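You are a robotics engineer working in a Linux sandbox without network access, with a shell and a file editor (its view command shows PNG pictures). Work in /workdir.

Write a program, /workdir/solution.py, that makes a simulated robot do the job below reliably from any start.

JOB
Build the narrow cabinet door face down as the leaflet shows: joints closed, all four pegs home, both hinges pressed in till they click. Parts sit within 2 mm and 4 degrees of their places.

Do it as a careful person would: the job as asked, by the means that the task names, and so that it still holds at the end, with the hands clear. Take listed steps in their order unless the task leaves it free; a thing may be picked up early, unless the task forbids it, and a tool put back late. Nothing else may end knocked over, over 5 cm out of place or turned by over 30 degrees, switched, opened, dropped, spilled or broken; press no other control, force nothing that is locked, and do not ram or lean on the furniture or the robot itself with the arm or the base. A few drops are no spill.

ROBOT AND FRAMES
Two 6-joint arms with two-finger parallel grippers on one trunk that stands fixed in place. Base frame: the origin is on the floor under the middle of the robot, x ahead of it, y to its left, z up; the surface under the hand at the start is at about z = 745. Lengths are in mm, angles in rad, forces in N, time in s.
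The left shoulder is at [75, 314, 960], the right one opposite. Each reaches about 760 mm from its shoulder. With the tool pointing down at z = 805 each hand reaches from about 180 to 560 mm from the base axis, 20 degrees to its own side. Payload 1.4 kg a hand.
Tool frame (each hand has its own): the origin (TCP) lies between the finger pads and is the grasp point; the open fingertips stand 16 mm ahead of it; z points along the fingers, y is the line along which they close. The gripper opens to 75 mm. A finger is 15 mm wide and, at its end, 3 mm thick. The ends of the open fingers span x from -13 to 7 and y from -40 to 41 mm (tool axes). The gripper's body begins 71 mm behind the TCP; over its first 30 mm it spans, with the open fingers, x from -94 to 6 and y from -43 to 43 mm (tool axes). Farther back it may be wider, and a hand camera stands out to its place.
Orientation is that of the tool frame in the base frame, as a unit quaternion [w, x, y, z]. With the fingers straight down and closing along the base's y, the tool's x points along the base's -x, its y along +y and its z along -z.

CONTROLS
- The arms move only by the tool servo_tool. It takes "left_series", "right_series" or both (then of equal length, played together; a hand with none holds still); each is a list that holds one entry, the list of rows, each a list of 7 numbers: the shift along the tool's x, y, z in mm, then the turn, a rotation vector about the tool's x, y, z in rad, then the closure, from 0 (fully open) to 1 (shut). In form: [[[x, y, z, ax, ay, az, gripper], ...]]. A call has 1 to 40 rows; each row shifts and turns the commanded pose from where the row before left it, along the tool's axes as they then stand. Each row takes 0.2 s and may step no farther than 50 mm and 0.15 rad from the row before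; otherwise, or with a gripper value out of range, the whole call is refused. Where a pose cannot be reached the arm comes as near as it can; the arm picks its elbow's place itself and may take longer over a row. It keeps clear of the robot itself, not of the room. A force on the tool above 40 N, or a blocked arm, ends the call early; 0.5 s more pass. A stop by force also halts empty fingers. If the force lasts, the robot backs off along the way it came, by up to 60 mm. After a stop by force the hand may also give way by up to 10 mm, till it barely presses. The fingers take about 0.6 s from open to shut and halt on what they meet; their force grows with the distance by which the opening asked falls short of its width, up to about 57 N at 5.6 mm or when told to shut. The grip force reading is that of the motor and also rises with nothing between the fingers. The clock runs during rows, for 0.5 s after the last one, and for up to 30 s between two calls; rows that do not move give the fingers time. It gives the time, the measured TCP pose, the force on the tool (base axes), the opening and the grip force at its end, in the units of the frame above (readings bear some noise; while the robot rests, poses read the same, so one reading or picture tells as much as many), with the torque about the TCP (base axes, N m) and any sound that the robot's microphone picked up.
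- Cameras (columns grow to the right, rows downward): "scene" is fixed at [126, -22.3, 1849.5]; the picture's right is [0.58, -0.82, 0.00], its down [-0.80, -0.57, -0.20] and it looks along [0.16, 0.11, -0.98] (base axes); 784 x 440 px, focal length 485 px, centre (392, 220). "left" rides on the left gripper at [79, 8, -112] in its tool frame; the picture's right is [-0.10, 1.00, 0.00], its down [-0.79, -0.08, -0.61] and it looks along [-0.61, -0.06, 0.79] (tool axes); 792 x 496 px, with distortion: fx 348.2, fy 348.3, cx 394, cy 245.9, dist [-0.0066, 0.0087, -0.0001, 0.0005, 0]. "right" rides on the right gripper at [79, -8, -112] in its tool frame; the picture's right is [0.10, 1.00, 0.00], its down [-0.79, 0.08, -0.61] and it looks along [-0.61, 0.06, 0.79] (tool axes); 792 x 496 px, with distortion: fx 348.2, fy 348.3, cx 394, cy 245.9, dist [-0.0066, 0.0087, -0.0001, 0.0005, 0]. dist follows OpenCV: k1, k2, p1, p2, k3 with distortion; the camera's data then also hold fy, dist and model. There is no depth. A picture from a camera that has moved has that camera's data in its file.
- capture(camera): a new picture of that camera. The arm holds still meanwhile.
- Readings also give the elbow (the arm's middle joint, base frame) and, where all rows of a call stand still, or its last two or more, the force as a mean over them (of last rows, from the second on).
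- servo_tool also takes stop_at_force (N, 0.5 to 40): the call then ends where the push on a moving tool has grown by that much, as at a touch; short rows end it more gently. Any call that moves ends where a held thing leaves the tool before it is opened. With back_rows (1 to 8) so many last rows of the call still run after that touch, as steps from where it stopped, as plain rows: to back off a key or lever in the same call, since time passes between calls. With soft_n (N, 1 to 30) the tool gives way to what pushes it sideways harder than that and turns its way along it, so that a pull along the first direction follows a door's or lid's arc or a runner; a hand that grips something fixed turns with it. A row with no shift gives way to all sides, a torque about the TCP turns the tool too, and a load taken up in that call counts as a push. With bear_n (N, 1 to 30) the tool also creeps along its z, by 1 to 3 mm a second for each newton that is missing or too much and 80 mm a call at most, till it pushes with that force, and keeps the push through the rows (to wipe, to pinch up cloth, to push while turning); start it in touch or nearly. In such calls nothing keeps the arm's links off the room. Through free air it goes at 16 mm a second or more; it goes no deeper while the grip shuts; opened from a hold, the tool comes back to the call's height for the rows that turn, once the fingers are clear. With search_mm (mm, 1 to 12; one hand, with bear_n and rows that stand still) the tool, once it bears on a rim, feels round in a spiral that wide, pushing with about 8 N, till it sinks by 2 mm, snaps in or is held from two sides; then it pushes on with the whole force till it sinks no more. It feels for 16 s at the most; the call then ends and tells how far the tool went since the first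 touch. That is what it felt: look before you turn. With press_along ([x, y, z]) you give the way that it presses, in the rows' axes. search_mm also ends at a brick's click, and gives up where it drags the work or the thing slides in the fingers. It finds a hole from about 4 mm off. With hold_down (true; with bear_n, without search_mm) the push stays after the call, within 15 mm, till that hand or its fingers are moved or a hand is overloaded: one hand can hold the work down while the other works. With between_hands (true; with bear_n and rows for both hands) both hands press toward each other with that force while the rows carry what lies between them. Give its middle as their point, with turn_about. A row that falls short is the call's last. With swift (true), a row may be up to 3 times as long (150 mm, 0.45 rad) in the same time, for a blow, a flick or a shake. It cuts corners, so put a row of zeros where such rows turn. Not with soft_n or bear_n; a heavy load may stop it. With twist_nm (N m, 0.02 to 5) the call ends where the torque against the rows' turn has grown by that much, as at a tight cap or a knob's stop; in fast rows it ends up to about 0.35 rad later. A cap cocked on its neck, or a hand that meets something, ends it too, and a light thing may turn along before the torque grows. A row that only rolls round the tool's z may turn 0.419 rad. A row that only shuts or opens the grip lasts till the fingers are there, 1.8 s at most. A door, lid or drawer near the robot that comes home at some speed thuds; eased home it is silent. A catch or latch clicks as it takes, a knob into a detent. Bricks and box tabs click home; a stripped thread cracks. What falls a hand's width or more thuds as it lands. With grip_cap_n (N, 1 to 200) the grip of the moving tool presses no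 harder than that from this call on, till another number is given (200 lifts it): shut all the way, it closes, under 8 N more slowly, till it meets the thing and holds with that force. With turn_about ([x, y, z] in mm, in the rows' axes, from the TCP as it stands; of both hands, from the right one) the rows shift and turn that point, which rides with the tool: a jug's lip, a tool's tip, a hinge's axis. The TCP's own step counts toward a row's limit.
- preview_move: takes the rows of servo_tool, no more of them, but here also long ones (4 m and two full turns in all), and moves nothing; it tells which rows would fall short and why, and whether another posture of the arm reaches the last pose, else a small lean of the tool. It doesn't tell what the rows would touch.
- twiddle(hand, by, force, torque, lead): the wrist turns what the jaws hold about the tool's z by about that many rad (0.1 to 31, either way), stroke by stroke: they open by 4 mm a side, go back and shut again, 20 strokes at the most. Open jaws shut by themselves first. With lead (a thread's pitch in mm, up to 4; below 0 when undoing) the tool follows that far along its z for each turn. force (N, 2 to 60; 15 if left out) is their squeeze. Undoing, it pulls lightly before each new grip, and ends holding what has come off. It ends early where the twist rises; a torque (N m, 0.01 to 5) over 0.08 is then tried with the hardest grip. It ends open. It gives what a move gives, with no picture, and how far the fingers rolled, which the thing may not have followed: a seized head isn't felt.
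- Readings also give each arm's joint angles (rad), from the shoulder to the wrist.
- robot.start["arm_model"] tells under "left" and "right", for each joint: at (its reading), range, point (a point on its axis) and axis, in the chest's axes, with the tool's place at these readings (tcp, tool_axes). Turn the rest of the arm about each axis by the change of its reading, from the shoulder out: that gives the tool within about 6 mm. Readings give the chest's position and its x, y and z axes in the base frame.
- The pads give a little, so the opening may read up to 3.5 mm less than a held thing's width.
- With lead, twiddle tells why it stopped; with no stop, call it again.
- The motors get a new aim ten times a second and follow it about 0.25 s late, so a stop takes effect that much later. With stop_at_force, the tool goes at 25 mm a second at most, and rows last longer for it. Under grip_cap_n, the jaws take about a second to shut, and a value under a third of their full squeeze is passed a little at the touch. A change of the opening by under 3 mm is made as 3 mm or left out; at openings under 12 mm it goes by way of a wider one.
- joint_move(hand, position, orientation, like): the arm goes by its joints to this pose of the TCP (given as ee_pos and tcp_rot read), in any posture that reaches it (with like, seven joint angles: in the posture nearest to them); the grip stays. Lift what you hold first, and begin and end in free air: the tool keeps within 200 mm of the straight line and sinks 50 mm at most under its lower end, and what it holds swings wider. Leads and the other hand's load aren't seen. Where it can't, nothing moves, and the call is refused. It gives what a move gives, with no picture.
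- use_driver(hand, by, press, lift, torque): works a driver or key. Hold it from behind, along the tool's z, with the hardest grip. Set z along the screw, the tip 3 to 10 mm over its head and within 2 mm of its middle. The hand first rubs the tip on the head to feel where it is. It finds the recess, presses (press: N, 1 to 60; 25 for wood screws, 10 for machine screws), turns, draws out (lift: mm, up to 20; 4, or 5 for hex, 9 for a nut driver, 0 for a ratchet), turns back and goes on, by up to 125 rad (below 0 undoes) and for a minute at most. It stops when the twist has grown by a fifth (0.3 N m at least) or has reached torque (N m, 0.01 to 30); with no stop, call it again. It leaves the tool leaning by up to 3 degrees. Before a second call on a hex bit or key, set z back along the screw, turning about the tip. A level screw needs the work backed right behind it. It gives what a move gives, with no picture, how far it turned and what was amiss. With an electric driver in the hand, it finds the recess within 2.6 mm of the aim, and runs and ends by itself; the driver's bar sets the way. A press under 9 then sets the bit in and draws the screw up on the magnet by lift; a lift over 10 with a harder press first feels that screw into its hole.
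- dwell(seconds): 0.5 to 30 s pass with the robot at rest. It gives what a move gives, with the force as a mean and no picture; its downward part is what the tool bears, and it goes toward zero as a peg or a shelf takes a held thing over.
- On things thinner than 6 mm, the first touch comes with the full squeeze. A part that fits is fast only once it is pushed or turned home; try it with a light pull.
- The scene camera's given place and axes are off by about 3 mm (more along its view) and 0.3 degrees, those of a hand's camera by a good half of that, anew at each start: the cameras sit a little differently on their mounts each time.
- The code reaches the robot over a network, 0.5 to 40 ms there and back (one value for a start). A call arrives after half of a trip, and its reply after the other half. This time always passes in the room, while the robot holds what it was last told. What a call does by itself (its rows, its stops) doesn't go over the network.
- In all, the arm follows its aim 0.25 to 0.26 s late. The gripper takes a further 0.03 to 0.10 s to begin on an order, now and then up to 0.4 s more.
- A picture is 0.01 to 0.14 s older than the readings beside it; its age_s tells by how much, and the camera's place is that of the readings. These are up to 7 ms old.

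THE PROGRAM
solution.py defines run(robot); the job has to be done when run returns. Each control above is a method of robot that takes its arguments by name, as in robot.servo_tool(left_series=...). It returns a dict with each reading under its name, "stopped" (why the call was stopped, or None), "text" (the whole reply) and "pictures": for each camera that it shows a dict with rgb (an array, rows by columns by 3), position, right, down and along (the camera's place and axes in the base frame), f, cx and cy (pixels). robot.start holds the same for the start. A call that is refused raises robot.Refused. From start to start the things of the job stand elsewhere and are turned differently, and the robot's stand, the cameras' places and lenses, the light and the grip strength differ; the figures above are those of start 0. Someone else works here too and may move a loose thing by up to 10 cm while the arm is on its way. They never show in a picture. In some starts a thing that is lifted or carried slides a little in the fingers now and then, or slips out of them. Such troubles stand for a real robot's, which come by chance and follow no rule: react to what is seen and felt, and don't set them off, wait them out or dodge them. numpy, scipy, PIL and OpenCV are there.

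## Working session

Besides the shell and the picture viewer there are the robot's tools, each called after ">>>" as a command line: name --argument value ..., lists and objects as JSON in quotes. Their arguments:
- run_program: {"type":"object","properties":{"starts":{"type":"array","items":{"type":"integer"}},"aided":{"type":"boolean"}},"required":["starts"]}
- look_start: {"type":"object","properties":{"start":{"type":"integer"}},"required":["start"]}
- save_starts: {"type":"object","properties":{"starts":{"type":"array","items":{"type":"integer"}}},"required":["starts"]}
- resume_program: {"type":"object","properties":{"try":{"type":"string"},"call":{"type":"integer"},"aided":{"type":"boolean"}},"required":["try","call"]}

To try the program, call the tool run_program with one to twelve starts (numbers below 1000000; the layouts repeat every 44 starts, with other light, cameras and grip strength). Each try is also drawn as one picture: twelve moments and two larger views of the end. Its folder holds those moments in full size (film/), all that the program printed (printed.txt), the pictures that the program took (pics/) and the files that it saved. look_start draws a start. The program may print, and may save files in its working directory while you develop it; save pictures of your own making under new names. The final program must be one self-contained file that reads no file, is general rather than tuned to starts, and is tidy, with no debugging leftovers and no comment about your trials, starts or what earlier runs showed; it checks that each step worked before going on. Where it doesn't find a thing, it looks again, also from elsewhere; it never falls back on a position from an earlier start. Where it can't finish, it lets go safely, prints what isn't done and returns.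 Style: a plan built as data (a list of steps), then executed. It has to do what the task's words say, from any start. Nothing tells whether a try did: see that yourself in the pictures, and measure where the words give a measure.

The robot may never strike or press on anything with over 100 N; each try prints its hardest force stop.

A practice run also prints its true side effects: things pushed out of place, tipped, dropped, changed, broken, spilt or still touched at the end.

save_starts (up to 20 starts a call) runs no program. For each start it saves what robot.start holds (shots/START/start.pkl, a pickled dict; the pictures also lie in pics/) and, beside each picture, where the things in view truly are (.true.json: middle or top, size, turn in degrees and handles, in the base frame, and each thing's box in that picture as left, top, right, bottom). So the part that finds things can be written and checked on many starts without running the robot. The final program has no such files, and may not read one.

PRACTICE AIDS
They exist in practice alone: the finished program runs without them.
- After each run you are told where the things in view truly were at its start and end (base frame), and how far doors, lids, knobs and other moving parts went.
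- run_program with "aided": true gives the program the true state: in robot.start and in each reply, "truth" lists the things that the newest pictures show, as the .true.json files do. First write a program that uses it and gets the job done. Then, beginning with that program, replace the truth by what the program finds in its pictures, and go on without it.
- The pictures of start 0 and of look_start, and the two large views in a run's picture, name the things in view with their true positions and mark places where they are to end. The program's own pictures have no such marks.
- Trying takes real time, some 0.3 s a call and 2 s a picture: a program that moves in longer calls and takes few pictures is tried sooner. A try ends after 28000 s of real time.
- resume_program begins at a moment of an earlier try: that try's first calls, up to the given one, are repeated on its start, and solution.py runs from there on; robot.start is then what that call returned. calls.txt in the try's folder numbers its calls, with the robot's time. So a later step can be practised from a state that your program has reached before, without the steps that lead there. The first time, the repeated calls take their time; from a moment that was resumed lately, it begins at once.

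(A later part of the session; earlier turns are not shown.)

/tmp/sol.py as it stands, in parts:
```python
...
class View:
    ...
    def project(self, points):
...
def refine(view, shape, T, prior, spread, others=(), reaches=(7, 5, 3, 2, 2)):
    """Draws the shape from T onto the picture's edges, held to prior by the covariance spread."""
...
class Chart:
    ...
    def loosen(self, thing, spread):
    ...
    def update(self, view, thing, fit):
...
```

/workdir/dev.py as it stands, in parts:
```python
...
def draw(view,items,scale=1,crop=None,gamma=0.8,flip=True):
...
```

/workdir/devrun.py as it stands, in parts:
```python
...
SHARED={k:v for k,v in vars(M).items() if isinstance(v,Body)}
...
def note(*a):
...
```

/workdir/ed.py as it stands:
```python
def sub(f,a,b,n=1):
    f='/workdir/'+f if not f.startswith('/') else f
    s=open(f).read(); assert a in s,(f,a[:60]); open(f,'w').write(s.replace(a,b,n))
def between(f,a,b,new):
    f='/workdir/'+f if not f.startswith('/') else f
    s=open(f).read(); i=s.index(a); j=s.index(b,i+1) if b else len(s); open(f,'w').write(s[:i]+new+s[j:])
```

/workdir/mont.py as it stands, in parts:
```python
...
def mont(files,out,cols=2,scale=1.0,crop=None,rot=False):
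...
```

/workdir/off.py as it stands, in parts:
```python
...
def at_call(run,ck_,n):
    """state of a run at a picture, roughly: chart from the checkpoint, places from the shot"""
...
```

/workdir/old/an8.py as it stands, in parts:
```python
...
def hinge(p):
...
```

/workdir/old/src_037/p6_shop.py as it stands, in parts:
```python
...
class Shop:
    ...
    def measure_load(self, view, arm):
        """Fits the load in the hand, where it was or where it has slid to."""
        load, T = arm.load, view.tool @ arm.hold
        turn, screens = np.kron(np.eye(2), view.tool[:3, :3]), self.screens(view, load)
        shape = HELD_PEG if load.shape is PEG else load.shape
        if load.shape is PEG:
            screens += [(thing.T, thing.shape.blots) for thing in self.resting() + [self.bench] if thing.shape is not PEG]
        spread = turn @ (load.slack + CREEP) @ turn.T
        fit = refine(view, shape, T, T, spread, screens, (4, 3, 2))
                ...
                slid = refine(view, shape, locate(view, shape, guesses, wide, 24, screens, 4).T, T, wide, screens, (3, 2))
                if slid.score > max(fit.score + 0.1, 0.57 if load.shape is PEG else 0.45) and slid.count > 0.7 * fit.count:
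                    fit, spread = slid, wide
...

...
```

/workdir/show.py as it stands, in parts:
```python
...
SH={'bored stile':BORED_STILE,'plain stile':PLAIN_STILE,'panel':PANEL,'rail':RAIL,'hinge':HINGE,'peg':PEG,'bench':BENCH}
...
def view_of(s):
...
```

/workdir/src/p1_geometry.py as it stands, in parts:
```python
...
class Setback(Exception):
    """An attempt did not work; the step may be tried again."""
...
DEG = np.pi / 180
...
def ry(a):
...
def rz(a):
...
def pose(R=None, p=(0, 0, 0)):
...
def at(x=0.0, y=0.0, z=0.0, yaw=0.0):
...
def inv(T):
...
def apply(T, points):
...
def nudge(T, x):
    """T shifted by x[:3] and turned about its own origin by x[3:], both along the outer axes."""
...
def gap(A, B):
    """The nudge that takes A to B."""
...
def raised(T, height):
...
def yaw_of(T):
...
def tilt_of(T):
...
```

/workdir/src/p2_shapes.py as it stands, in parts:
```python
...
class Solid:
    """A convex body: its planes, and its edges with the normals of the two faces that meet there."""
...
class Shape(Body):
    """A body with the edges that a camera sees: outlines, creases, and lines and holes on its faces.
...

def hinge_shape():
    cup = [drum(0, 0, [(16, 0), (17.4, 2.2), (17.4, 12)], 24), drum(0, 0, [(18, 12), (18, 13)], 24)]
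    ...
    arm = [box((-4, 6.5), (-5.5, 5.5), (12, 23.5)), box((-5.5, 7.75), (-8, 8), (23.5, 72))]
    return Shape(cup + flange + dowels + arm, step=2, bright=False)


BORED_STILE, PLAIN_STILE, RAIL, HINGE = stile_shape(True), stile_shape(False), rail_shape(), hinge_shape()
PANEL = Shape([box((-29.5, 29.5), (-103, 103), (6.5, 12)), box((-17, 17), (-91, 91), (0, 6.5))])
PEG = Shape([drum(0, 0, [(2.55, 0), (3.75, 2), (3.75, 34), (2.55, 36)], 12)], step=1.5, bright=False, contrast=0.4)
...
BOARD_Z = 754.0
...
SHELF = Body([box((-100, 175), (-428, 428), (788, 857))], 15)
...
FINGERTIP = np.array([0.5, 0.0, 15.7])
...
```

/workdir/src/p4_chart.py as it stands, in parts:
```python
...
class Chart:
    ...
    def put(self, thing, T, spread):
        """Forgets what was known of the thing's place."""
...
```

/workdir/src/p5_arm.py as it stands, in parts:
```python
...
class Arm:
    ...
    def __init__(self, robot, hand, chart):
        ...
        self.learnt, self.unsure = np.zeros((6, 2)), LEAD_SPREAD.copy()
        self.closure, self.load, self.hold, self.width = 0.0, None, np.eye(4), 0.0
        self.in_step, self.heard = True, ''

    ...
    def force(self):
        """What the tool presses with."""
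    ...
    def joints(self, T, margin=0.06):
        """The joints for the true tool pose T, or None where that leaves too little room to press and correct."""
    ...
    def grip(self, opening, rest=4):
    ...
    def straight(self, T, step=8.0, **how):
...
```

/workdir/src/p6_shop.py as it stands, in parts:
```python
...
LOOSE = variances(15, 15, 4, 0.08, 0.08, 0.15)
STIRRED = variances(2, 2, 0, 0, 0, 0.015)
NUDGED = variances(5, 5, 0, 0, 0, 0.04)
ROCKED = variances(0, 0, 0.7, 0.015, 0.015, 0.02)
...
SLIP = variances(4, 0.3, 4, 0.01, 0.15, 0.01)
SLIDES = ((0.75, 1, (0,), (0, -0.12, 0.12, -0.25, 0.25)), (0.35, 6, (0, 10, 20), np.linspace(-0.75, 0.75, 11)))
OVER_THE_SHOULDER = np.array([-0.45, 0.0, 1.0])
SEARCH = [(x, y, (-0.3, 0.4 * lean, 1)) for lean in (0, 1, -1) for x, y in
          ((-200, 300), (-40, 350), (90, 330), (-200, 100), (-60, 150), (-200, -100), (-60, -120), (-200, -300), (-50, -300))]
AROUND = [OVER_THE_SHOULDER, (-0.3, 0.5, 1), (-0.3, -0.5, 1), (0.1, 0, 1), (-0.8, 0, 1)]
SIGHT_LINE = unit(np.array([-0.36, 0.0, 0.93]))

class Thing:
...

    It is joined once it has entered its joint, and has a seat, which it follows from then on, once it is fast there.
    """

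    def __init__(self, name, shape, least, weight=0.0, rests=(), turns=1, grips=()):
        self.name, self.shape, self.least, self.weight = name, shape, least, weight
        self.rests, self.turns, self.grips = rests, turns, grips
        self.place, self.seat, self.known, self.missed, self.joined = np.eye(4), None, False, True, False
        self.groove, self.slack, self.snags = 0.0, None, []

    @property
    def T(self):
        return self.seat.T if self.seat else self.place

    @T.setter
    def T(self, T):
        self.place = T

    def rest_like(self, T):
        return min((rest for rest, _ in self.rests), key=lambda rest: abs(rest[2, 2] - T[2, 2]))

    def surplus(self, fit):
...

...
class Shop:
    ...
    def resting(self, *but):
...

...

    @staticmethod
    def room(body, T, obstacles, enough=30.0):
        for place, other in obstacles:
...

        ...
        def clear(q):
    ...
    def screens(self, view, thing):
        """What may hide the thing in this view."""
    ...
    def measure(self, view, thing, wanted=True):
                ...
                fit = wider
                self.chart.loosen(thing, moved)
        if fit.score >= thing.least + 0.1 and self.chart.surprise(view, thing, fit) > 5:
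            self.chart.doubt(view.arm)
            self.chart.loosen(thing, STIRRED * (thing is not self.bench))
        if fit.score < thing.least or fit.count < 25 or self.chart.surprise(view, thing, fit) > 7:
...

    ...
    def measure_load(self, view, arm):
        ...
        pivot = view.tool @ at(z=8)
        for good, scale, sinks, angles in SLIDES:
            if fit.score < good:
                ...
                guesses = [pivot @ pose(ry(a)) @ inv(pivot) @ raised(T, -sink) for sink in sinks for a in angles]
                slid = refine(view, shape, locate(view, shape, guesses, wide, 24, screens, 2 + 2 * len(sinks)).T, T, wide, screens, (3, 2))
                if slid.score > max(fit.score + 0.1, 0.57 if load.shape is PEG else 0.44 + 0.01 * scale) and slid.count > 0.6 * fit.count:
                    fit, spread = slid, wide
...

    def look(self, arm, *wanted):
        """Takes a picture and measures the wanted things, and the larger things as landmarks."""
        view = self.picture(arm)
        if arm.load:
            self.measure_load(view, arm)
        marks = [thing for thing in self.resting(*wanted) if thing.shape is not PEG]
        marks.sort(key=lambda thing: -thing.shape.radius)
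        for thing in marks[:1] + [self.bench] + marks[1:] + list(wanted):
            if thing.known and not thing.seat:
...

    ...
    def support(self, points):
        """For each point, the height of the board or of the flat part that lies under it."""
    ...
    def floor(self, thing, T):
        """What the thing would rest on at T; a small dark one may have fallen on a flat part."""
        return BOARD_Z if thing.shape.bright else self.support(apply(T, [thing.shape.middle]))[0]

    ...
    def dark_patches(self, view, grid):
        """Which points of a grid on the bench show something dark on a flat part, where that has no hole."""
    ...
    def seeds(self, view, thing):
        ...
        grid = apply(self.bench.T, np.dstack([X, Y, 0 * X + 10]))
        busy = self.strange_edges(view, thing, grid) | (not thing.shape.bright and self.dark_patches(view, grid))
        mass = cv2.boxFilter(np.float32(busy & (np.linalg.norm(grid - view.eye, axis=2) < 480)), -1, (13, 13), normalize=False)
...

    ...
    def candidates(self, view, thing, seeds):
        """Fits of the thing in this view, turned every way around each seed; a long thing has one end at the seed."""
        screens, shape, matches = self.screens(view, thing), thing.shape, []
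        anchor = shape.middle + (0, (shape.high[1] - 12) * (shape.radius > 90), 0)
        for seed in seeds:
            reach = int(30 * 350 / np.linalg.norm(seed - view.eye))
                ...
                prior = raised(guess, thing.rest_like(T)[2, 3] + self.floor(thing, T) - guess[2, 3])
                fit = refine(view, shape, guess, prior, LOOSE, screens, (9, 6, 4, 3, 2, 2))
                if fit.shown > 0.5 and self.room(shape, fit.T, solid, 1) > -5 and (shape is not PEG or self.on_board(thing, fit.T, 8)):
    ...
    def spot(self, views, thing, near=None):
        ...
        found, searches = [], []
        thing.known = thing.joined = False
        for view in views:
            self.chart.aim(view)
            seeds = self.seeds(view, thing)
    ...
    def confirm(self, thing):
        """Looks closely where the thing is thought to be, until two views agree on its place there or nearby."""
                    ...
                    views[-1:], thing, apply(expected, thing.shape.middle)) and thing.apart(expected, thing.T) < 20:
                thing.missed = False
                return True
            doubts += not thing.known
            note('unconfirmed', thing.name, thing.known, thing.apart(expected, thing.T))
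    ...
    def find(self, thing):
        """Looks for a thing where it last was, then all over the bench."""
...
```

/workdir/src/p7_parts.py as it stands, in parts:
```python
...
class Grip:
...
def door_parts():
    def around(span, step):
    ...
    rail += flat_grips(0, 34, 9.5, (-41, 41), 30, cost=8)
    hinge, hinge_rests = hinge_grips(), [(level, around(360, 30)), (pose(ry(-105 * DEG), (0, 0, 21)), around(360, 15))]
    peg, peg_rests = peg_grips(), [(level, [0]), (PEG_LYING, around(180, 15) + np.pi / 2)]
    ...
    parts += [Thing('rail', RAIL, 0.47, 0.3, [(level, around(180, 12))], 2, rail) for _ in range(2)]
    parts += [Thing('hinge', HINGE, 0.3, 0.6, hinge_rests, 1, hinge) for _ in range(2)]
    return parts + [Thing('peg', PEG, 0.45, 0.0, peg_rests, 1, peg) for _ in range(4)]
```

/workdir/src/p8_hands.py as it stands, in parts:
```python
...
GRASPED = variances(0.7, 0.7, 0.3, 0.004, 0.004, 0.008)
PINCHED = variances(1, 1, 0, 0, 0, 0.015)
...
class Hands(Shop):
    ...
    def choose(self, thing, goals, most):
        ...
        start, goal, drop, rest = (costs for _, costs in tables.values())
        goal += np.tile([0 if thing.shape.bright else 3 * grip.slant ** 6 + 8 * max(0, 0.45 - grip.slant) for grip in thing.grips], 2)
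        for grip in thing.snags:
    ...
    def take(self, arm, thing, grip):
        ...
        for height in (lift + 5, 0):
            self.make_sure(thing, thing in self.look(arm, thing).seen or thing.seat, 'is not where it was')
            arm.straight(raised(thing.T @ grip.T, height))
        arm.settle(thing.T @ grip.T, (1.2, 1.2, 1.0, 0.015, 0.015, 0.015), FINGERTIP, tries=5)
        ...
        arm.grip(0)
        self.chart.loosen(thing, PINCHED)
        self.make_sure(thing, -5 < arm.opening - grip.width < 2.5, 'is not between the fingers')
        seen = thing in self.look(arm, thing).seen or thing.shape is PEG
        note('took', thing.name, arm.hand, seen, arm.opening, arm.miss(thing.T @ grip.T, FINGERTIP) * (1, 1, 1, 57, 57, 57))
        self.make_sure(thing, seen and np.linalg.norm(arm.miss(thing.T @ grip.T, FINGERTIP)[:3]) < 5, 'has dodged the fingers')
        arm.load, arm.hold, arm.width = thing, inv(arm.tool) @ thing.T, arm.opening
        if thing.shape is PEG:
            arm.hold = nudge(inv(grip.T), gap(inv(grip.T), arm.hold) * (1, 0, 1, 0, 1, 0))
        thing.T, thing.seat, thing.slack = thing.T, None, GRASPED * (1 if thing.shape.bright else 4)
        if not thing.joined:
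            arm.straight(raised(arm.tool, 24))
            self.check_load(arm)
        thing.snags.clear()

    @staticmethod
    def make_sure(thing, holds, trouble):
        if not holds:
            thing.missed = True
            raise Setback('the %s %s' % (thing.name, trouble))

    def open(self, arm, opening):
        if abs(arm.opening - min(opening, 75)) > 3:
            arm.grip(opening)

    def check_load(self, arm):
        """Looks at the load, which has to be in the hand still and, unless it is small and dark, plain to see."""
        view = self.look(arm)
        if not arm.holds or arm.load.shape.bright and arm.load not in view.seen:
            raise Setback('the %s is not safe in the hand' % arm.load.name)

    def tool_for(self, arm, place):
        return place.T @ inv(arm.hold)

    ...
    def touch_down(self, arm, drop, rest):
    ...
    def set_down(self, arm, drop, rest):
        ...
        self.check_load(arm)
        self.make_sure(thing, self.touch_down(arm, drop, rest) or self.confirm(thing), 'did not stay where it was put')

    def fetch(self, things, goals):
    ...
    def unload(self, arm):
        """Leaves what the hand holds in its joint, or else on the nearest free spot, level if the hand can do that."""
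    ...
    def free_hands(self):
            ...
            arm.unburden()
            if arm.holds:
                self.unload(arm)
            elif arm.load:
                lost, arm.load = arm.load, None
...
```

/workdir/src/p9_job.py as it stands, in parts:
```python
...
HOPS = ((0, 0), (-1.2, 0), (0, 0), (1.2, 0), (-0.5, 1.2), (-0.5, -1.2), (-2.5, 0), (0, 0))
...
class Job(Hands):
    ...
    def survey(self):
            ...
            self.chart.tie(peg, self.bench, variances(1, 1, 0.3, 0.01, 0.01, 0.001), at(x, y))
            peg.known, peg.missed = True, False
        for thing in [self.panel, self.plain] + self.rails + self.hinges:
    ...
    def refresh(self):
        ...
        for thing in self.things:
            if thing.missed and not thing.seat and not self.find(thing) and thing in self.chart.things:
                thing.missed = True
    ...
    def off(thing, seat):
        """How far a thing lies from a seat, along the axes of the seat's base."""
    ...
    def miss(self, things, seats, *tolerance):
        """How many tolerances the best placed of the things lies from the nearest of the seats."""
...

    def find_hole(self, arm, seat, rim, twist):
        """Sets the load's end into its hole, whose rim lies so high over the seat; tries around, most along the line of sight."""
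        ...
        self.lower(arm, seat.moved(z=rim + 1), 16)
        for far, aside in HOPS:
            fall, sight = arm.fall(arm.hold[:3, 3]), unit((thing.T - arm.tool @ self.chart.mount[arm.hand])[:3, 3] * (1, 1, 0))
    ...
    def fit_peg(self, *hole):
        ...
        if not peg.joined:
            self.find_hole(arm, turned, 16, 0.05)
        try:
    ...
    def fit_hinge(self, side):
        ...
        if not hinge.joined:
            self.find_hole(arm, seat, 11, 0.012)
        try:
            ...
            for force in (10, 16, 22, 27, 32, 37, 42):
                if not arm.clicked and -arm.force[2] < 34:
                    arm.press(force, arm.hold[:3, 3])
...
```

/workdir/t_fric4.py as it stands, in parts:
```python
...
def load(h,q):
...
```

View /workdir/v/a.png

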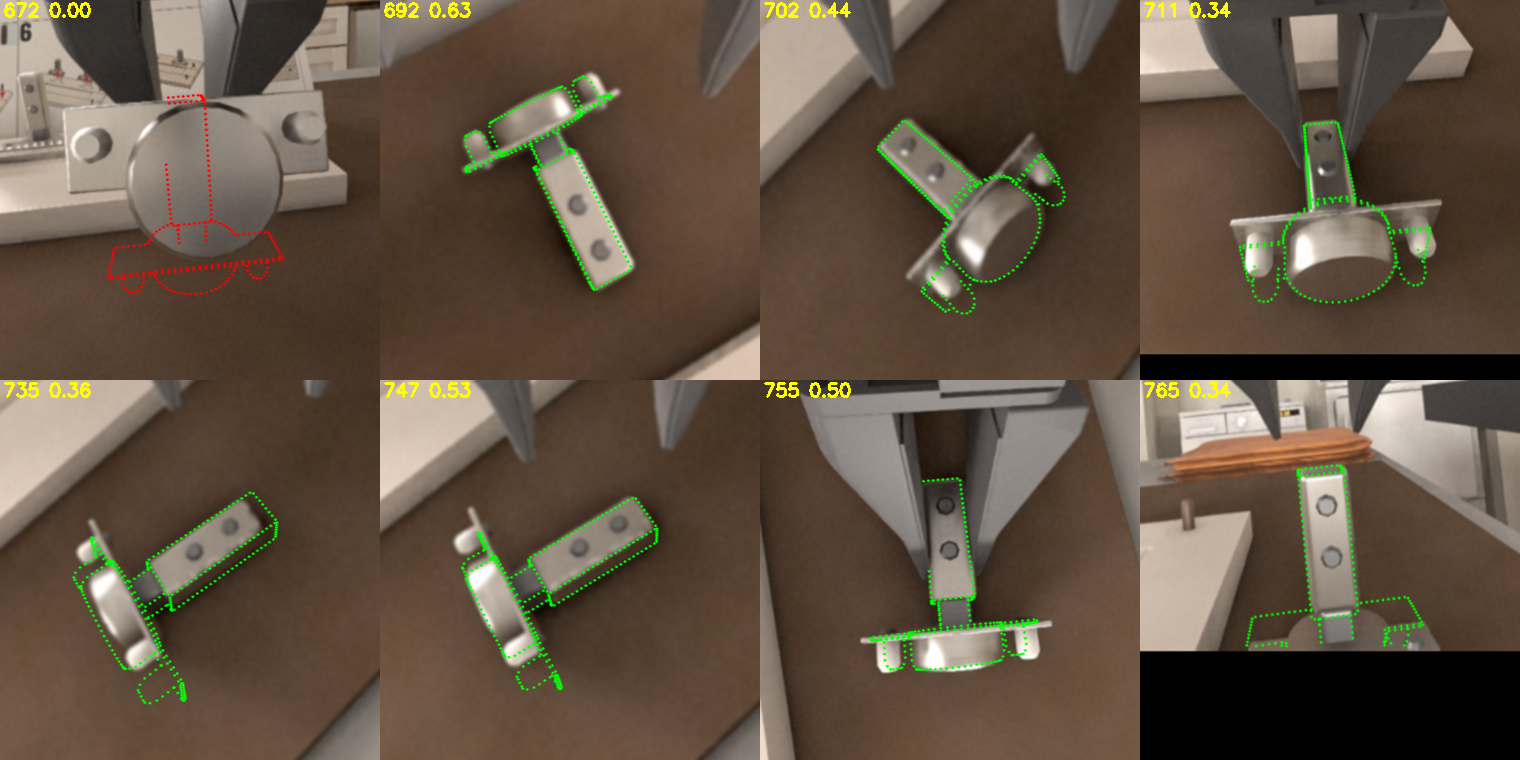

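```bash
cd /workdir; sed -n 1,99p src/p2_shapes.py; grep -n "def yaw_of" -A8 src/p1_geometry.py; grep -n "def put" -A22 src/p4_chart.py; grep -n "is HINGE\|is not HINGE\|\.rests" src/*.py | cut -c1-140
```

```text
from p1_geometry import *
# ---------------------------------------------------------------- shapes


class Solid:
    """A convex body: its planes, and its edges with the normals of the two faces that meet there."""

    def __init__(self, corners):
        self.corners = np.array(corners, float)
        hull = ConvexHull(self.corners)
        faces = hull.equations
        self.planes = np.unique(np.round(faces, 5), axis=0)
        self.edges = [(*self.corners[np.delete(triangle, k)], faces[i, :3], faces[j, :3])
                      for i, (triangle, neighbours) in enumerate(zip(hull.simplices, hull.neighbors))
                      for k, j in enumerate(neighbours) if j > i and faces[i, :3] @ faces[j, :3] < 0.9999]

    def distance(self, points):
        return (points @ self.planes[:, :3].T + self.planes[:, 3]).max(1)

    def hides(self, eye, points, grow=-0.3):
        normals = self.planes[:, :3]
        slope = (points - eye) @ normals.T
        cut = -(normals @ eye + self.planes[:, 3] - grow) / np.where(slope == 0, 1e-9, slope)
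        enter, leave = np.where(slope < 0, cut, 0).max(1), np.where(slope >= 0, cut, 1).min(1)
        return np.maximum(enter, 0) < np.minimum(leave, 1)


class Blot:
    """A dark hole, in front of which a dark thing's outline cannot be told."""

    def __init__(self, x, y, z, radius):
        self.centre, self.radius = np.array([x, y, z], float), radius

    def hides(self, eye, points, grow):
        return np.linalg.norm(np.cross(unit(points - eye), self.centre - eye), axis=1) < self.radius + grow


def box(xs, ys, zs):
    return Solid(list(itertools.product(xs, ys, zs)))


def drum(x, y, rings, sides=20):
    angles = np.arange(sides) * 2 * np.pi / sides
    return Solid([(x + r * np.cos(a), y + r * np.sin(a), z) for r, z in rings for a in angles])


class Body:
    """Convex solids with points along their edges, to measure clearances."""

    def __init__(self, solids, step=7.0):
        self.solids = solids
        self.corners = np.vstack([s.corners for s in solids])
        inner = [a + t * (b - a) for s in solids for a, b, _, _ in s.edges
                 for t in np.linspace(0, 1, int(np.linalg.norm(b - a) / step) + 2)[1:-1]]
        self.points = np.vstack([self.corners] + inner + [s.corners.mean(0) for s in solids])
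        self.low, self.high = self.corners.min(0), self.corners.max(0)
        self.middle, self.radius = (self.low + self.high) / 2, np.linalg.norm(self.high - self.low) / 2

    def distance(self, points, enough):
        near = points[(np.maximum(self.low - points, points - self.high) < enough).all(1)]
        return min([enough] + [s.distance(near).min() for s in self.solids]) if len(near) else enough


def clearance(a, place_a, b, place_b, enough=30.0):
    """The distance between two bodies, below zero where they overlap, and no more than enough."""
    T = inv(place_b) @ place_a
    middle = apply(T, a.middle)
    if np.linalg.norm(middle - np.clip(middle, b.low, b.high)) > a.radius + enough:
        return enough
    return min(b.distance(apply(T, a.points), enough), a.distance(apply(inv(T), b.points), enough))


class Shape(Body):
    """A body with the edges that a camera sees: outlines, creases, and lines and holes on its faces.

    A bright shape is lighter than what is around it; contrast is how strong its edges are likely to be.
    """
    SMOOTH, CREASE, LINE, HOLE = range(4)

    def __init__(self, solids, holes=(), lines=(), step=3.0, bright=True, contrast=1.0):
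        super().__init__(solids)
        self.bright, self.contrast, self.blots = bright, contrast, [Blot(*hole) for hole in holes]
        edges = [(a, b, n, m, (n - m) * np.sign(round(n[2] - m[2], 2)), self.CREASE if n @ m < 0.5 else self.SMOOTH)
                 for s in solids for a, b, n, m in s.edges]
        edges += [(np.array(a, float), np.array(b, float), n, n, light, self.LINE) for a, b, n, light in lines]
        rows = []
        for a, b, n, m, light, kind in edges:
            length = np.linalg.norm(b - a)
            count = max(1, round(min(length / step, 5 * np.sqrt(length / step))))
            rows += [np.r_[a + (k + 0.5) / count * (b - a), (b - a) / length, n, m, light, kind] for k in range(count)]
        for x, y, z, r in holes:
            for a in np.linspace(0, 2 * np.pi, int(np.clip(2.5 * r, 12, 32)), endpoint=False):
                c, s = np.cos(a), np.sin(a)
                rows.append(np.r_[x + r * c, y + r * s, z, -s, c, 0, UP, UP, c, s, 0, self.HOLE])
        rows = np.array(rows)
        bare = [s.distance(rows[:, :3] + 0.3 * rows[:, k:k + 3]) > 0.1 for s in solids for k in (6, 9)]
        rows = rows[np.all(bare, 0) | (rows[:, 15] >= self.LINE)]
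        self.edge, self.tangent, self.face_a, self.face_b, self.light = np.split(rows[:, :15], 5, axis=1)
        self.kind = rows[:, 15]
97:def yaw_of(T):
98-    return np.arctan2(-T[0, 1], T[1, 1])
99-
100-
101-def tilt_of(T):
102-    return np.arccos(np.clip(T[2, 2], -1, 1))
103-
104-
105-def levers(frames, axes, point):
80:    def put(self, thing, T, spread):
81-        """Forgets what was known of the thing's place."""
82-        if thing not in self.things:
83-            self.things.append(thing)
84-            self.slots[thing] = len(self.P) + np.arange(6)
85-            self.P = np.pad(self.P, (0, 6))
86-        index = self.slots[thing]
87-        thing.T = T
88-        self.P[index] = self.P[:, index] = 0
89-        self.P[np.ix_(index, index)] = spread
90-
91-    def tie(self, thing, other, spread, offset=np.eye(4)):
92-        """Puts the thing at an offset from the other one, as uncertain as that and by spread more."""
93-        self.put(thing, other.T @ offset, spread)
94-        copy = np.eye(len(self.P))
95-        copy[np.ix_(self.slots[thing], self.slots[other])] = carried(other.T, thing.T)
96-        self.P = copy @ self.P @ copy.T
97-
98-    def loosen(self, thing, spread):
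99-        self.P[np.ix_(self.slots[thing], self.slots[thing])] += spread
100-
101-    def jolt(self, things, spread):
102-        """Allows for the things having moved as one, about the first of them."""
src/p6_shop.py:27:        self.rests, self.turns, self.grips = rests, turns, grips
src/p6_shop.py:40:        return min((rest for rest, _ in self.rests), key=lambda rest: abs(rest[2, 2] - T[2, 2]))
src/p6_shop.py:221:            moved = NUDGED + 6 * ROCKED * (thing.shape is HINGE)
src/p6_shop.py:395:            for rest, yaws in thing.rests:
src/p8_hands.py:41:        for (rest, _), (x, y), yaw in itertools.product(thing.rests, SPARE_SPOTS, np.arange(0, 360, 30) * DEG):
src/p8_hands.py:48:                if thing.shape is HINGE and not tilt_of(rest):
```

```bash
cd /workdir; python3 - <<'EOF'
from ed import sub,between
sub('src/p2_shapes.py',"def hinge_shape():","def hinge_shape(roll=0.0):")
sub('src/p2_shapes.py',"return Shape(cup + flange + dowels + arm, step=2, bright=False)","return Shape([Solid(s.corners @ rz(roll).T) for s in cup + flange + dowels + arm], step=2, bright=False)")
sub('src/p2_shapes.py',"PANEL = Shape(","ROLLED_HINGES = [hinge_shape(roll) for roll in (-0.55, 0.55)]\nFLANGE_DOWN, FLANGE_UP = pose(ry(-105 * DEG), (0, 0, 21)), pose(ry(99 * DEG), (0, 0, 20))\nPANEL = Shape(")
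between('src/p6_shop.py',"    It is joined once","    @property\n    def T(self):\n        return self.seat.T",'''    It is joined once it has entered its joint, and has a seat, which it follows from then on, once it is fast there.
    Once it has tumbled it may lie on another part, or in one of the further ways that falls lists.
    """

    def __init__(self, name, shape, least, weight=0.0, rests=(), turns=1, grips=(), falls=()):
        self.name, self.shape, self.least, self.weight = name, shape, least, weight
        self.rests, self.turns, self.grips, self.falls = list(rests), turns, grips, list(falls)
        self.place, self.seat, self.known, self.missed, self.joined = np.eye(4), None, False, True, False
        self.groove, self.slack, self.snags, self.tumbled, self.sure = 0.0, None, [], False, False

''')
sub('src/p6_shop.py','''    def rest_like(self, T):
        return min((rest for rest, _ in self.rests), key=lambda rest: abs(rest[2, 2] - T[2, 2]))
''','''    @property
    def lies(self):
        return self.rests + self.falls * self.tumbled

    def rest_like(self, T):
        return min((rest for rest, _ in self.lies), key=lambda rest: abs(rest - T)[2, :3] @ (0.2, 0, 1))
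''')
sub('src/p6_shop.py',"for rest, yaws in thing.rests:","for rest, yaws in thing.lies:")
sub('src/p6_shop.py',"6 * ROCKED * (thing.shape is HINGE)","6 * ROCKED * (thing.name == 'hinge')")
sub('src/p8_hands.py',"if thing.shape is HINGE and not tilt_of(rest):","if thing.name == 'hinge' and not tilt_of(rest):")
sub('src/p6_shop.py',"""                self.chart.loosen(thing, moved)
""","""                self.chart.loosen(thing, moved)
        if thing.tumbled and thing.falls and not thing.joined and shown > 0.7:
            fit = self.turn_over(view, thing, fit, screens)
""")
sub('src/p6_shop.py','''    @staticmethod
    def read_groove(''','''    def turn_over(self, view, hinge, fit, screens):
        """A hinge looks much the same with its flange on the other side, where it may also roll onto a corner of that."""
        options, spread = [], NUDGED + 4 * ROCKED
        for T in (fit.T, fit.T @ at(yaw=np.pi)):
            rest = hinge.rest_like(T)
            T = at(*T[:2, 3], self.floor(hinge, T), yaw_of(T)) @ rest
            options += [(refine(view, shape, T, T, spread, screens), shape, T) for shape in [HINGE] + ROLLED_HINGES * (rest is FLANGE_UP)]
        best, shape, T = max(options, key=lambda option: option[0].score)
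        note('turn over', fit.score, [option[0].score for option in options])
        if best.score < max(fit.score + 0.07, 0.45):
            return fit
        hinge.shape = shape
        self.chart.put(hinge, T, spread)
        return best

    @staticmethod
    def read_groove(''')
sub('src/p6_shop.py',"return BOARD_Z if thing.shape.bright else self.support(apply(T, [thing.shape.middle]))[0]","return self.support(apply(T, [thing.shape.middle]))[0] if thing.tumbled and not thing.shape.bright else BOARD_Z")
sub('src/p6_shop.py',"(not thing.shape.bright and self.dark_patches(view, grid))","(thing.tumbled and not thing.shape.bright and self.dark_patches(view, grid))")
sub('src/p6_shop.py',"""        screens, shape, matches = self.screens(view, thing), thing.shape, []
""","""        screens, shape, matches = self.screens(view, thing), thing.shape, []
        holes = [(part.T, part.shape.blots) for part in self.resting() if part.shape.bright and not shape.bright]
""")
sub('src/p6_shop.py',"fit = refine(view, shape, guess, prior, LOOSE, screens, (9, 6, 4, 3, 2, 2))","fit = refine(view, shape, guess, prior, LOOSE, screens + holes, (9, 6, 4, 3, 2, 2))")
sub('src/p6_shop.py',"""        thing.known = thing.joined = False
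""","""        thing.known = thing.joined = False
        thing.shape = HINGE if thing.shape in ROLLED_HINGES else thing.shape
""")
sub('src/p6_shop.py',"""                thing.missed = False
                return True
""","""                thing.missed, thing.sure = False, True
                return True
""")
sub('src/p7_parts.py',"(pose(ry(-105 * DEG), (0, 0, 21)), around(360, 15))]","(FLANGE_DOWN, around(360, 15))]")
sub('src/p7_parts.py',"hinge_rests, 1, hinge)","hinge_rests, 1, hinge, [(FLANGE_UP, around(360, 15))])")
sub('src/p8_hands.py',"""        self.chart.loosen(thing, PINCHED)
""","""        self.chart.loosen(thing, PINCHED)
        if thing.shape in ROLLED_HINGES:
            thing.shape = HINGE
            self.chart.loosen(thing, STIRRED + 4 * ROCKED)
""")
sub('src/p8_hands.py',"""        arm.load, arm.hold, arm.width = thing, inv(arm.tool) @ thing.T, arm.opening
        if thing.shape is PEG:
            arm.hold = nudge(inv(grip.T), gap(inv(grip.T), arm.hold) * (1, 0, 1, 0, 1, 0))
        thing.T, thing.seat, thing.slack = thing.T, None, GRASPED * (1 if thing.shape.bright else 4)
        if not thing.joined:
            arm.straight(raised(arm.tool, 24))
            self.check_load(arm)
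        thing.snags.clear()
""","""        arm.load, arm.hold, arm.width = thing, inv(arm.tool) @ thing.T, arm.opening
        if thing.shape is PEG:
            arm.hold = nudge(inv(grip.T), gap(inv(grip.T), arm.hold) * (1, 0, 1, 0, 1, 0))
        thing.T, thing.seat, thing.slack = thing.T, None, GRASPED * (1 if thing.shape.bright else 4)
        thing.sure, arm.pinch = True, apply(inv(arm.hold), FINGERTIP)
        if not thing.joined:
            self.pick_up(arm)
        thing.snags.clear()

    def pick_up(self, arm):
        \"\"\"Lifts the load, first drawing it out from under the robot's own shelf if it reaches that far.\"\"\"
        start = arm.tool
        under = SHELF.high[0] + 10 - apply(arm.load.T, arm.load.shape.corners)[:, 0].min()
        if under > 4 and arm.joints(at(x=under, z=12) @ start, 0.02) is not None:
            arm.straight(raised(start, 11), free=False)
            start = at(x=under) @ start
            arm.straight(raised(start, 13), free=False)
        arm.straight(raised(start, 24))
        self.check_load(arm)
""")
between('src/p8_hands.py',"    def check_load(","    def tool_for(",'''    def check_load(self, arm):
        """Looks at the load, which has to be in the hand still and, unless it is a peg, plain to see and not far slid."""
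        view, thing = self.look(arm), arm.load
        slid = np.linalg.norm(apply(inv(arm.hold), FINGERTIP) - arm.pinch) > 11 and thing.shape is HINGE and not thing.joined
        if not arm.holds or slid or thing.shape is not PEG and thing not in view.seen:
            raise Setback('the %s is not safe in the hand' % thing.name)

''')
sub('src/p5_arm.py',"self.closure, self.load, self.hold, self.width = 0.0, None, np.eye(4), 0.0","self.closure, self.load, self.hold, self.pinch, self.width = 0.0, None, np.eye(4), np.zeros(3), 0.0")
sub('src/p8_hands.py',"""        self.make_sure(thing, self.touch_down(arm, drop, rest) or self.confirm(thing), 'did not stay where it was put')
""","""        if not self.touch_down(arm, drop, rest):
            thing.tumbled = True
            self.make_sure(thing, self.confirm(thing), 'did not stay where it was put')
""")
sub('src/p8_hands.py',"""            if arm.holds:
                self.unload(arm)
""","""            if arm.load:
                arm.load.tumbled = True
            if arm.holds:
                self.unload(arm)
""")
sub('src/p8_hands.py',"""        if not holds:
            thing.missed = True
""","""        if not holds:
            thing.missed = thing.tumbled = True
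""")
sub('src/p9_job.py',"not self.find(thing) and thing in self.chart.things:","not self.find(thing) and thing.sure:")
sub('src/p9_job.py',"peg.known, peg.missed = True, False","peg.known, peg.missed, peg.sure = True, False, True")
sub('src/p8_hands.py',"3 * grip.slant ** 6 + 8","3 * grip.slant ** 6 + 6 * grip.slant ** 40 + 8")
sub('src/p9_job.py',"def find_hole(self, arm, seat, rim, twist):","def find_hole(self, arm, seat, rim, twist, hops):")
sub('src/p9_job.py',"for far, aside in HOPS:","for far, aside in HOPS[:hops]:")
sub('src/p9_job.py',"self.find_hole(arm, turned, 16, 0.05)","self.find_hole(arm, turned, 16, 0.05, 8)")
sub('src/p9_job.py',"self.find_hole(arm, seat, 11, 0.012)","self.find_hole(arm, seat, 11, 0.012, 4)")
sub('src/p9_job.py',"if not arm.clicked and -arm.force[2] < 34:","if not arm.clicked and -arm.force[2] < 34 and self.off(hinge, seat)[2] > -14:")
sub('src/p6_shop.py',"""(-60, -120), (-200, -300), (-50, -300))]
""","""(-60, -120), (-200, -300), (-50, -300))]
SEARCH[9:9] = [(-255, y, (0.5, -0.5 * np.sign(y), 1)) for y in (300, 120, -120, -300)]
""")
EOF
python3 - <<'EOF'
import sys; sys.path.insert(0,'/workdir/src')
from p9_job import *
P=door_parts()
h=P[5]
for g in h.grips:
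    if abs(g.T[2,3]-58)<8 and g.cost==0: print(g.T[:3,2].round(2),g.T[:3,0].round(2),round(g.slant,3),round(3*g.slant**6+6*g.slant**40+8*max(0,0.45-g.slant),2))
p=P[7]
for g in p.grips[:17]: print('peg',g.T[:3,2].round(2),round(g.slant,3),round(g.cost,1),round(3*g.slant**6+6*g.slant**40+8*max(0,0.45-g.slant),2))
EOF
```

```text
[0.64 0.   0.77] [ 0.77  0.   -0.64] 0.137 2.5
[0.77 0.   0.64] [ 0.64  0.   -0.77] 0.412 0.32
[0.87 0.   0.5 ] [ 0.5   0.   -0.87] 0.641 0.21
[0.94 0.   0.34] [ 0.34  0.   -0.94] 0.809 0.84
[0.98 0.   0.17] [ 0.17  0.   -0.98] 0.919 2.02
[ 1.  0. -0.] [-0.  0. -1.] 0.98 5.29
[ 0.98  0.   -0.17] [-0.17  0.   -0.98] 1.0 8.96
[ 0.94  0.   -0.34] [-0.34  0.   -0.94] 0.988 6.53
[ 0.87  0.   -0.5 ] [-0.5   0.   -0.87] 0.951 3.04
[ 0.77  0.   -0.64] [-0.64  0.   -0.77] 0.894 1.61
[ 0.64  0.   -0.77] [-0.77  0.   -0.64] 0.821 0.92
[ 0.5   0.   -0.87] [-0.87  0.   -0.5 ] 0.735 0.47
[ 0.34  0.   -0.94] [-0.94  0.   -0.34] 0.637 0.2
[ 0.17  0.   -0.98] [-0.98  0.   -0.17] 0.532 0.07
[ 0.  0. -1.] [-1.  0.  0.] 0.419 0.27
[-0.17  0.   -0.98] [-0.98  0.    0.17] 0.301 1.19
[-0.34  0.   -0.94] [-0.94  0.    0.34] 0.179 2.16
[-0.5   0.   -0.87] [-0.87  0.    0.5 ] 0.056 3.15
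[-0.64  0.   -0.77] [-0.77  0.    0.64] 0.068 3.06
[-0.77  0.   -0.64] [-0.64  0.    0.77] 0.191 2.07
[-0.87  0.   -0.5 ] [-0.5   0.    0.87] 0.312 1.11
[-0.94  0.   -0.34] [-0.34  0.    0.94] 0.429 0.18
[-0.98  0.   -0.17] [-0.17  0.    0.98] 0.541 0.08
[-1.  0. -0.] [-0.  0.  1.] 0.646 0.22
[-0.98  0.    0.17] [0.17 0.   0.98] 0.741 0.5
[-0.94  0.    0.34] [0.34 0.   0.94] 0.826 0.96
[-0.64  0.    0.77] [-0.77  0.   -0.64] 0.16 2.32
[-0.77  0.    0.64] [-0.64  0.   -0.77] 0.431 0.17
[-0.87  0.    0.5 ] [-0.5   0.   -0.87] 0.653 0.23
[-0.94  0.    0.34] [-0.34  0.   -0.94] 0.816 0.89
[-0.98  0.    0.17] [-0.17  0.   -0.98] 0.922 2.08
[-1.  0. -0.] [ 0. -0. -1.] 0.98 5.37
[-0.98  0.   -0.17] [ 0.17 -0.   -0.98] 1.0 8.96
[-0.94  0.   -0.34] [ 0.34 -0.   -0.94] 0.989 6.59
[-0.87  0.   -0.5 ] [ 0.5  -0.   -0.87] 0.953 3.11
[-0.77  0.   -0.64] [ 0.64 -0.   -0.77] 0.897 1.64
[-0.64  0.   -0.77] [ 0.77 -0.   -0.64] 0.825 0.95
[-0.5   0.   -0.87] [ 0.87 -0.   -0.5 ] 0.74 0.49
[-0.34  0.   -0.94] [ 0.94 -0.   -0.34] 0.644 0.21
[-0.17  0.   -0.98] [ 0.98 -0.   -0.17] 0.539 0.07
[ 0.  0. -1.] [ 1. -0.  0.] 0.427 0.2
[ 0.17 -0.   -0.98] [ 0.98 -0.    0.17] 0.31 1.12
[ 0.34 -0.   -0.94] [ 0.94 -0.    0.34] 0.189 2.09
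[ 0.5  -0.   -0.87] [ 0.87 -0.    0.5 ] 0.066 3.07
[ 0.64 -0.   -0.77] [ 0.77 -0.    0.64] 0.058 3.13
[ 0.77 -0.   -0.64] [ 0.64 -0.    0.77] 0.182 2.15
[ 0.87 -0.   -0.5 ] [ 0.5  -0.    0.87] 0.303 1.18
[ 0.94 -0.   -0.34] [ 0.34 -0.    0.94] 0.421 0.25
[ 0.98 -0.   -0.17] [ 0.17 -0.    0.98] 0.533 0.07
[ 1. -0. -0.] [ 0. -0.  1.] 0.639 0.2
[ 0.98 -0.    0.17] [-0.17  0.    0.98] 0.736 0.48
peg [ 0.77  0.   -0.64] 0.948 2.0 2.9
peg [ 0.64  0.   -0.77] 0.886 1.3 1.5
peg [ 0.5   0.   -0.87] 0.804 0.7 0.81
peg [ 0.34  0.   -0.94] 0.705 0.3 0.37
peg [ 0.17  0.   -0.98] 0.592 0.1 0.13
peg [ 0.  0. -1.] 0.468 0.0 0.03
peg [-0.17  0.   -0.98] 0.333 0.1 0.94
peg [-0.34  0.   -0.94] 0.192 0.3 2.06
peg [-0.5   0.   -0.87] 0.047 0.7 3.22
peg [-0.64  0.   -0.77] 0.098 1.3 2.81
peg [-0.77  0.   -0.64] 0.242 2.0 1.66
peg [-0.71  0.   -0.71] 0.205 4 1.96
peg [-0.79  0.   -0.62] 0.3 4 1.2
peg [-0.87  0.   -0.5 ] 0.407 4 0.36
peg [ 0.71  0.   -0.71] 0.913 4 1.89
peg [ 0.79  0.   -0.62] 0.955 4 3.2
peg [ 0.87  0.   -0.5 ] 0.986 4 6.22
```

```bash
cd /workdir; python3 - <<'EOF'
from ed import sub,between
sub('src/p8_hands.py',"3 * grip.slant ** 6 + 6 * grip.slant ** 40 + 8","3 * grip.slant ** 6 + 8")
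between('src/p6_shop.py',"SLIDES = ","OVER_THE_SHOULDER =","""SLIDES = ((0.75, 1, (0,), (0, -0.12, 0.12, -0.25, 0.25)), (0.35, 1, (0,), (-0.4, 0.4, -0.55, 0.55, -0.7, 0.7)),
          (0.35, 6, (10, 20), np.linspace(-0.75, 0.75, 11)))
""")
sub('src/p6_shop.py',"in SLIDES:","in SLIDES[:2 if load.shape is PEG else 3]:")
sub('src/p6_shop.py',"screens, 2 + 2 * len(sinks))","screens, 4 * len(sinks))")
sub('src/p6_shop.py',"slid.count > 0.6 * fit.count","slid.count > 0.7 * fit.count")
sub('src/p8_hands.py',"""            self.make_sure(thing, thing in self.look(arm, thing).seen or thing.seat, 'is not where it was')
""","""            seen = thing in self.look(arm, thing).seen or thing.seat
            self.make_sure(thing, seen and np.linalg.norm(arm.miss(thing.T @ grip.T)[3:]) < 0.5, 'is not where it was')
""")
sub('src/p8_hands.py',"""seen and np.linalg.norm(arm.miss(thing.T @ grip.T, FINGERTIP)[:3]) < 5, 'has dodged""","""seen and np.linalg.norm(arm.miss(thing.T @ grip.T, FINGERTIP) * (1, 1, 1, 5, 5, 5)) < 5.3, 'has dodged""")
EOF
cat devrun.py | head -90; cat > t_turn.py <<'EOF'
import sys,time
from off import *
from show import view_of,SH
from dev import draw,mont
run,ck_=sys.argv[1:3]; ims=[]
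for n in map(int,sys.argv[3:]):
    J,s=at_call(run,ck_,n); v=view_of(s)
    H=[t for t in J.hinges if not t.seat][-1]; H.tumbled=True; H.joined=False; H.falls=[(FLANGE_UP,[0])]
    H.T=[T for nm,T,sc,h in s['things'] if nm=='hinge'][-1]
    sc=J.screens(v,H); fit=refine(v,HINGE,H.T,H.T,NUDGED+4*ROCKED,sc)
    f=J.turn_over(v,H,fit,sc); print(n,round(fit.score,2),round(f.score,2),H.shape in ROLLED_HINGES)
    p=v.project(apply(f.T,HINGE.middle)); r=int(min(200,350*1.5*HINGE.radius/np.linalg.norm(apply(f.T,HINGE.middle)-v.eye)))
    ims.append(cv2.resize(draw(v,[(H.shape,f.T,(0,255,0))],190/r,[p[0]-r,p[1]-r,p[0]+r,p[1]+r]),(380,380)))
mont(ims,'/workdir/v/a.png',4)
EOF
```

```text
"""dev harness: logs calls and views, saves checkpoints"""
import sys,pickle,time,os,traceback,copyreg,io
sys.path.insert(0,'/workdir/src')
import numpy as np
np.set_printoptions(precision=2,suppress=True,linewidth=200)
import p9_job as M
from p9_job import *
from dev import truth_pose
class Tap:
    limit=1150
    def __init__(self,robot):
        self.r=robot; self.start=robot.start; self.Refused=robot.Refused; self.n=0; self.truth=robot.start.get('truth'); self.log=[]; self.pic=None; self.all={}; self.time=0
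    def __getattr__(self,name):
        if name.startswith('__'): raise AttributeError(name)
        f=getattr(self.r,name)
        def call(**k):
            if self.n>=self.limit: raise RuntimeError('call limit')
            r=f(**k); self.n+=1
            if name=='capture':
                self.truth=r.get('truth'); self.pic=r['pictures'][k['camera']]
            else:
                self.time=r.get('time',self.time); self.log.append((self.n,name,{a:b for a,b in r.items() if a not in('pictures','truth')}))
            return r
        return call
SHARED={k:v for k,v in vars(M).items() if isinstance(v,Body)}
class P(pickle.Pickler):
    def persistent_id(s,o):
        if isinstance(o,Tap): return 'tap'
        if isinstance(o,Body):
            for k,v in SHARED.items():
                if v is o: return k
class U(pickle.Unpickler):
    def persistent_load(s,k): return s.tap if k=='tap' else SHARED[k]
STATE={}
def hook(J,tap):
    shots=STATE.setdefault('shots',[]); STATE['J']=J; STATE['tap']=tap
    pic,look=type(J).picture,type(J).look
    def picture(self,arm):
        v=pic(self,arm); p=dict(tap.pic); p['rgb']=cv2.imencode('.png',p['rgb'])[1]
        v.shot=dict(n=tap.n,pic=p,truth=tap.truth,arm=v.arm,q=v.q,effort=v.effort,opening=arm.opening,camera=v.camera,tool=v.tool,things=[],wanted=[]); shots.append(v.shot); return v
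    def look_(self,arm,*w):
        before={t:t.T for t in self.things}
        v=look(self,arm,*w); self.chart.aim(v)
        v.shot.update(camera=v.camera,tool=v.tool,wanted=[self.things.index(t) for t in w],things=[(t.name,(v.tool@arm.hold if t is arm.load else t.T),v.seen[t].score if t in v.seen else None,t is arm.load) for t in self.things+[self.bench] if t.known]); return v
    type(J).picture=picture; type(J).look=look_
def save(name):
    J,tap=STATE['J'],STATE['tap']; views=J.views; J.views=[]
    with open(name+'.ckpt','wb') as f: P(f).dump((J,tap.n))
    J.views=views; note('ckpt',name,'call',tap.n)
def begin(robot,ckpt=None):
    tap=Tap(robot)
    if ckpt:
        u=U(open(ckpt,'rb')); u.tap=tap; J,tap.n=u.load()
        fresh=door_parts()
        for a in J.arms:
            if not hasattr(a,'learnt'): a.unsure=LEAD_SPREAD.copy(); a.learnt=np.zeros((6,2))
        if not hasattr(J,'frame_y'): J.frame_y,J.panel_range=None,np.array([-2.,2.])
        for a,b in zip(J.things,fresh): a.grips,a.rests,a.least,a.weight=b.grips,b.rests,b.least,b.weight
    else: J=Job(tap)
    hook(J,tap); return J,tap
def end():
    tap=STATE['tap']
    pickle.dump(dict(shots=STATE['shots'],start=dict(tap.start),log=tap.log,trace=TRACE),open('log.pkl','wb'))
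    open('notes.txt','w').write('\n'.join(NOTES)+'\n')
NOTES=[]
def note(*a):
    if 'tap' not in STATE: return
    NOTES.append('[%d] '%STATE['tap'].n+' '.join(('%.2f'%x if isinstance(x,float) else str(x)) for x in a))
    if not isinstance(STATE['tap'].r.start,dict) or STATE['tap'].r.start: open('notes.txt','a').write(NOTES[-1]+'\n')
import builtins; builtins.note=note
TRACE=[]
def trace(arm,way,before,free):
    if 'tap' in STATE: TRACE.append(dict(n=STATE['tap'].n,hand=arm.hand,way=way,before=before,free=free,aim=arm.aim.copy(),strain=arm.strain.copy(),q=arm.q.copy(),bias=arm.leads(arm.q)[0],friction=arm.leads(arm.q)[1],in_step=arm.in_step,force=arm.force,load=arm.load.name if arm.load else None))
builtins.trace=trace
def truths():
    out={}
    for s in STATE['shots']:
        for t in s['truth'] or []: out[(t['name'],tuple(t['centre']))]=t
    return list(out.values())
def cheat(J):
    T=truths(); A=J.bored.T@inv([truth_pose(t) for t in T if 'bored' in t['name']][0])
    for key,ths in (('plain',[J.plain]),('panel',[J.panel]),('rail',J.rails),('hinge',J.hinges)):
        for th,t in zip(ths,[t for t in T if key in t['name']]):
            J.chart.put(th,A@truth_pose(t),variances(2,2,2,.05,.05,.03) if key=='hinge' else variances(2,2,.1,.001,.001,.02)); th.known=True
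def survey(J):
    J.spot=lambda *a: None; J.survey(); del J.spot; cheat(J)
def tell(*keys):
    tap=STATE['tap']; note('TRUTH',*['%s %s y%d t%d;'%(t['name'].split()[-2][:5]+t['name'].split()[-1][:3],[int(c) for c in t['centre']],t['yaw']+90,t['tilt']) for t in tap.truth or [] if any(k in t['name'] for k in keys)])
builtins.tell=tell
builtins.checkpoint=lambda step: save('s%d'%(PLAN.index(step)))
```

```bash
cd /workdir; python3 - <<'EOF'
from ed import sub
sub('devrun.py',"SHARED={k:v for k,v in vars(M).items() if isinstance(v,Body)}","SHARED={k:v for k,v in vars(M).items() if isinstance(v,Body)}; SHARED.update(R0=ROLLED_HINGES[0],R1=ROLLED_HINGES[1])")
sub('devrun.py',"        for a,b in zip(J.things,fresh): a.grips,a.rests,a.least,a.weight=b.grips,b.rests,b.least,b.weight\n","""        for a,b in zip(J.things+[J.bench],fresh+[J.bench]):
            a.grips,a.rests,a.least,a.weight,a.falls=b.grips,list(b.rests),b.least,b.weight,getattr(b,'falls',[])
            for k in ('tumbled','sure'): setattr(a,k,getattr(a,k,False))
        if not hasattr(J,'stands'): J.stands=collections.deque(AROUND)
""")
sub('devrun.py',"    limit=1150","    limit=1500")
EOF
python3 t_turn.py 037_start29 s9 692 702 711 735 747 755 769 774; python3 t_slid.py 037_start29 s9 599 >/dev/null;  python3 t_turn.py 037_start29 s9 692 702 711 735 747 755 769 774 >/dev/null
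```

```text
692 0.63 0.63 False
702 0.44 0.67 False
711 0.35 0.51 False
735 0.37 0.37 False
747 0.53 0.53 False
755 0.58 0.68 False
769 0.48 0.48 False
774 0.37 0.52 False
```

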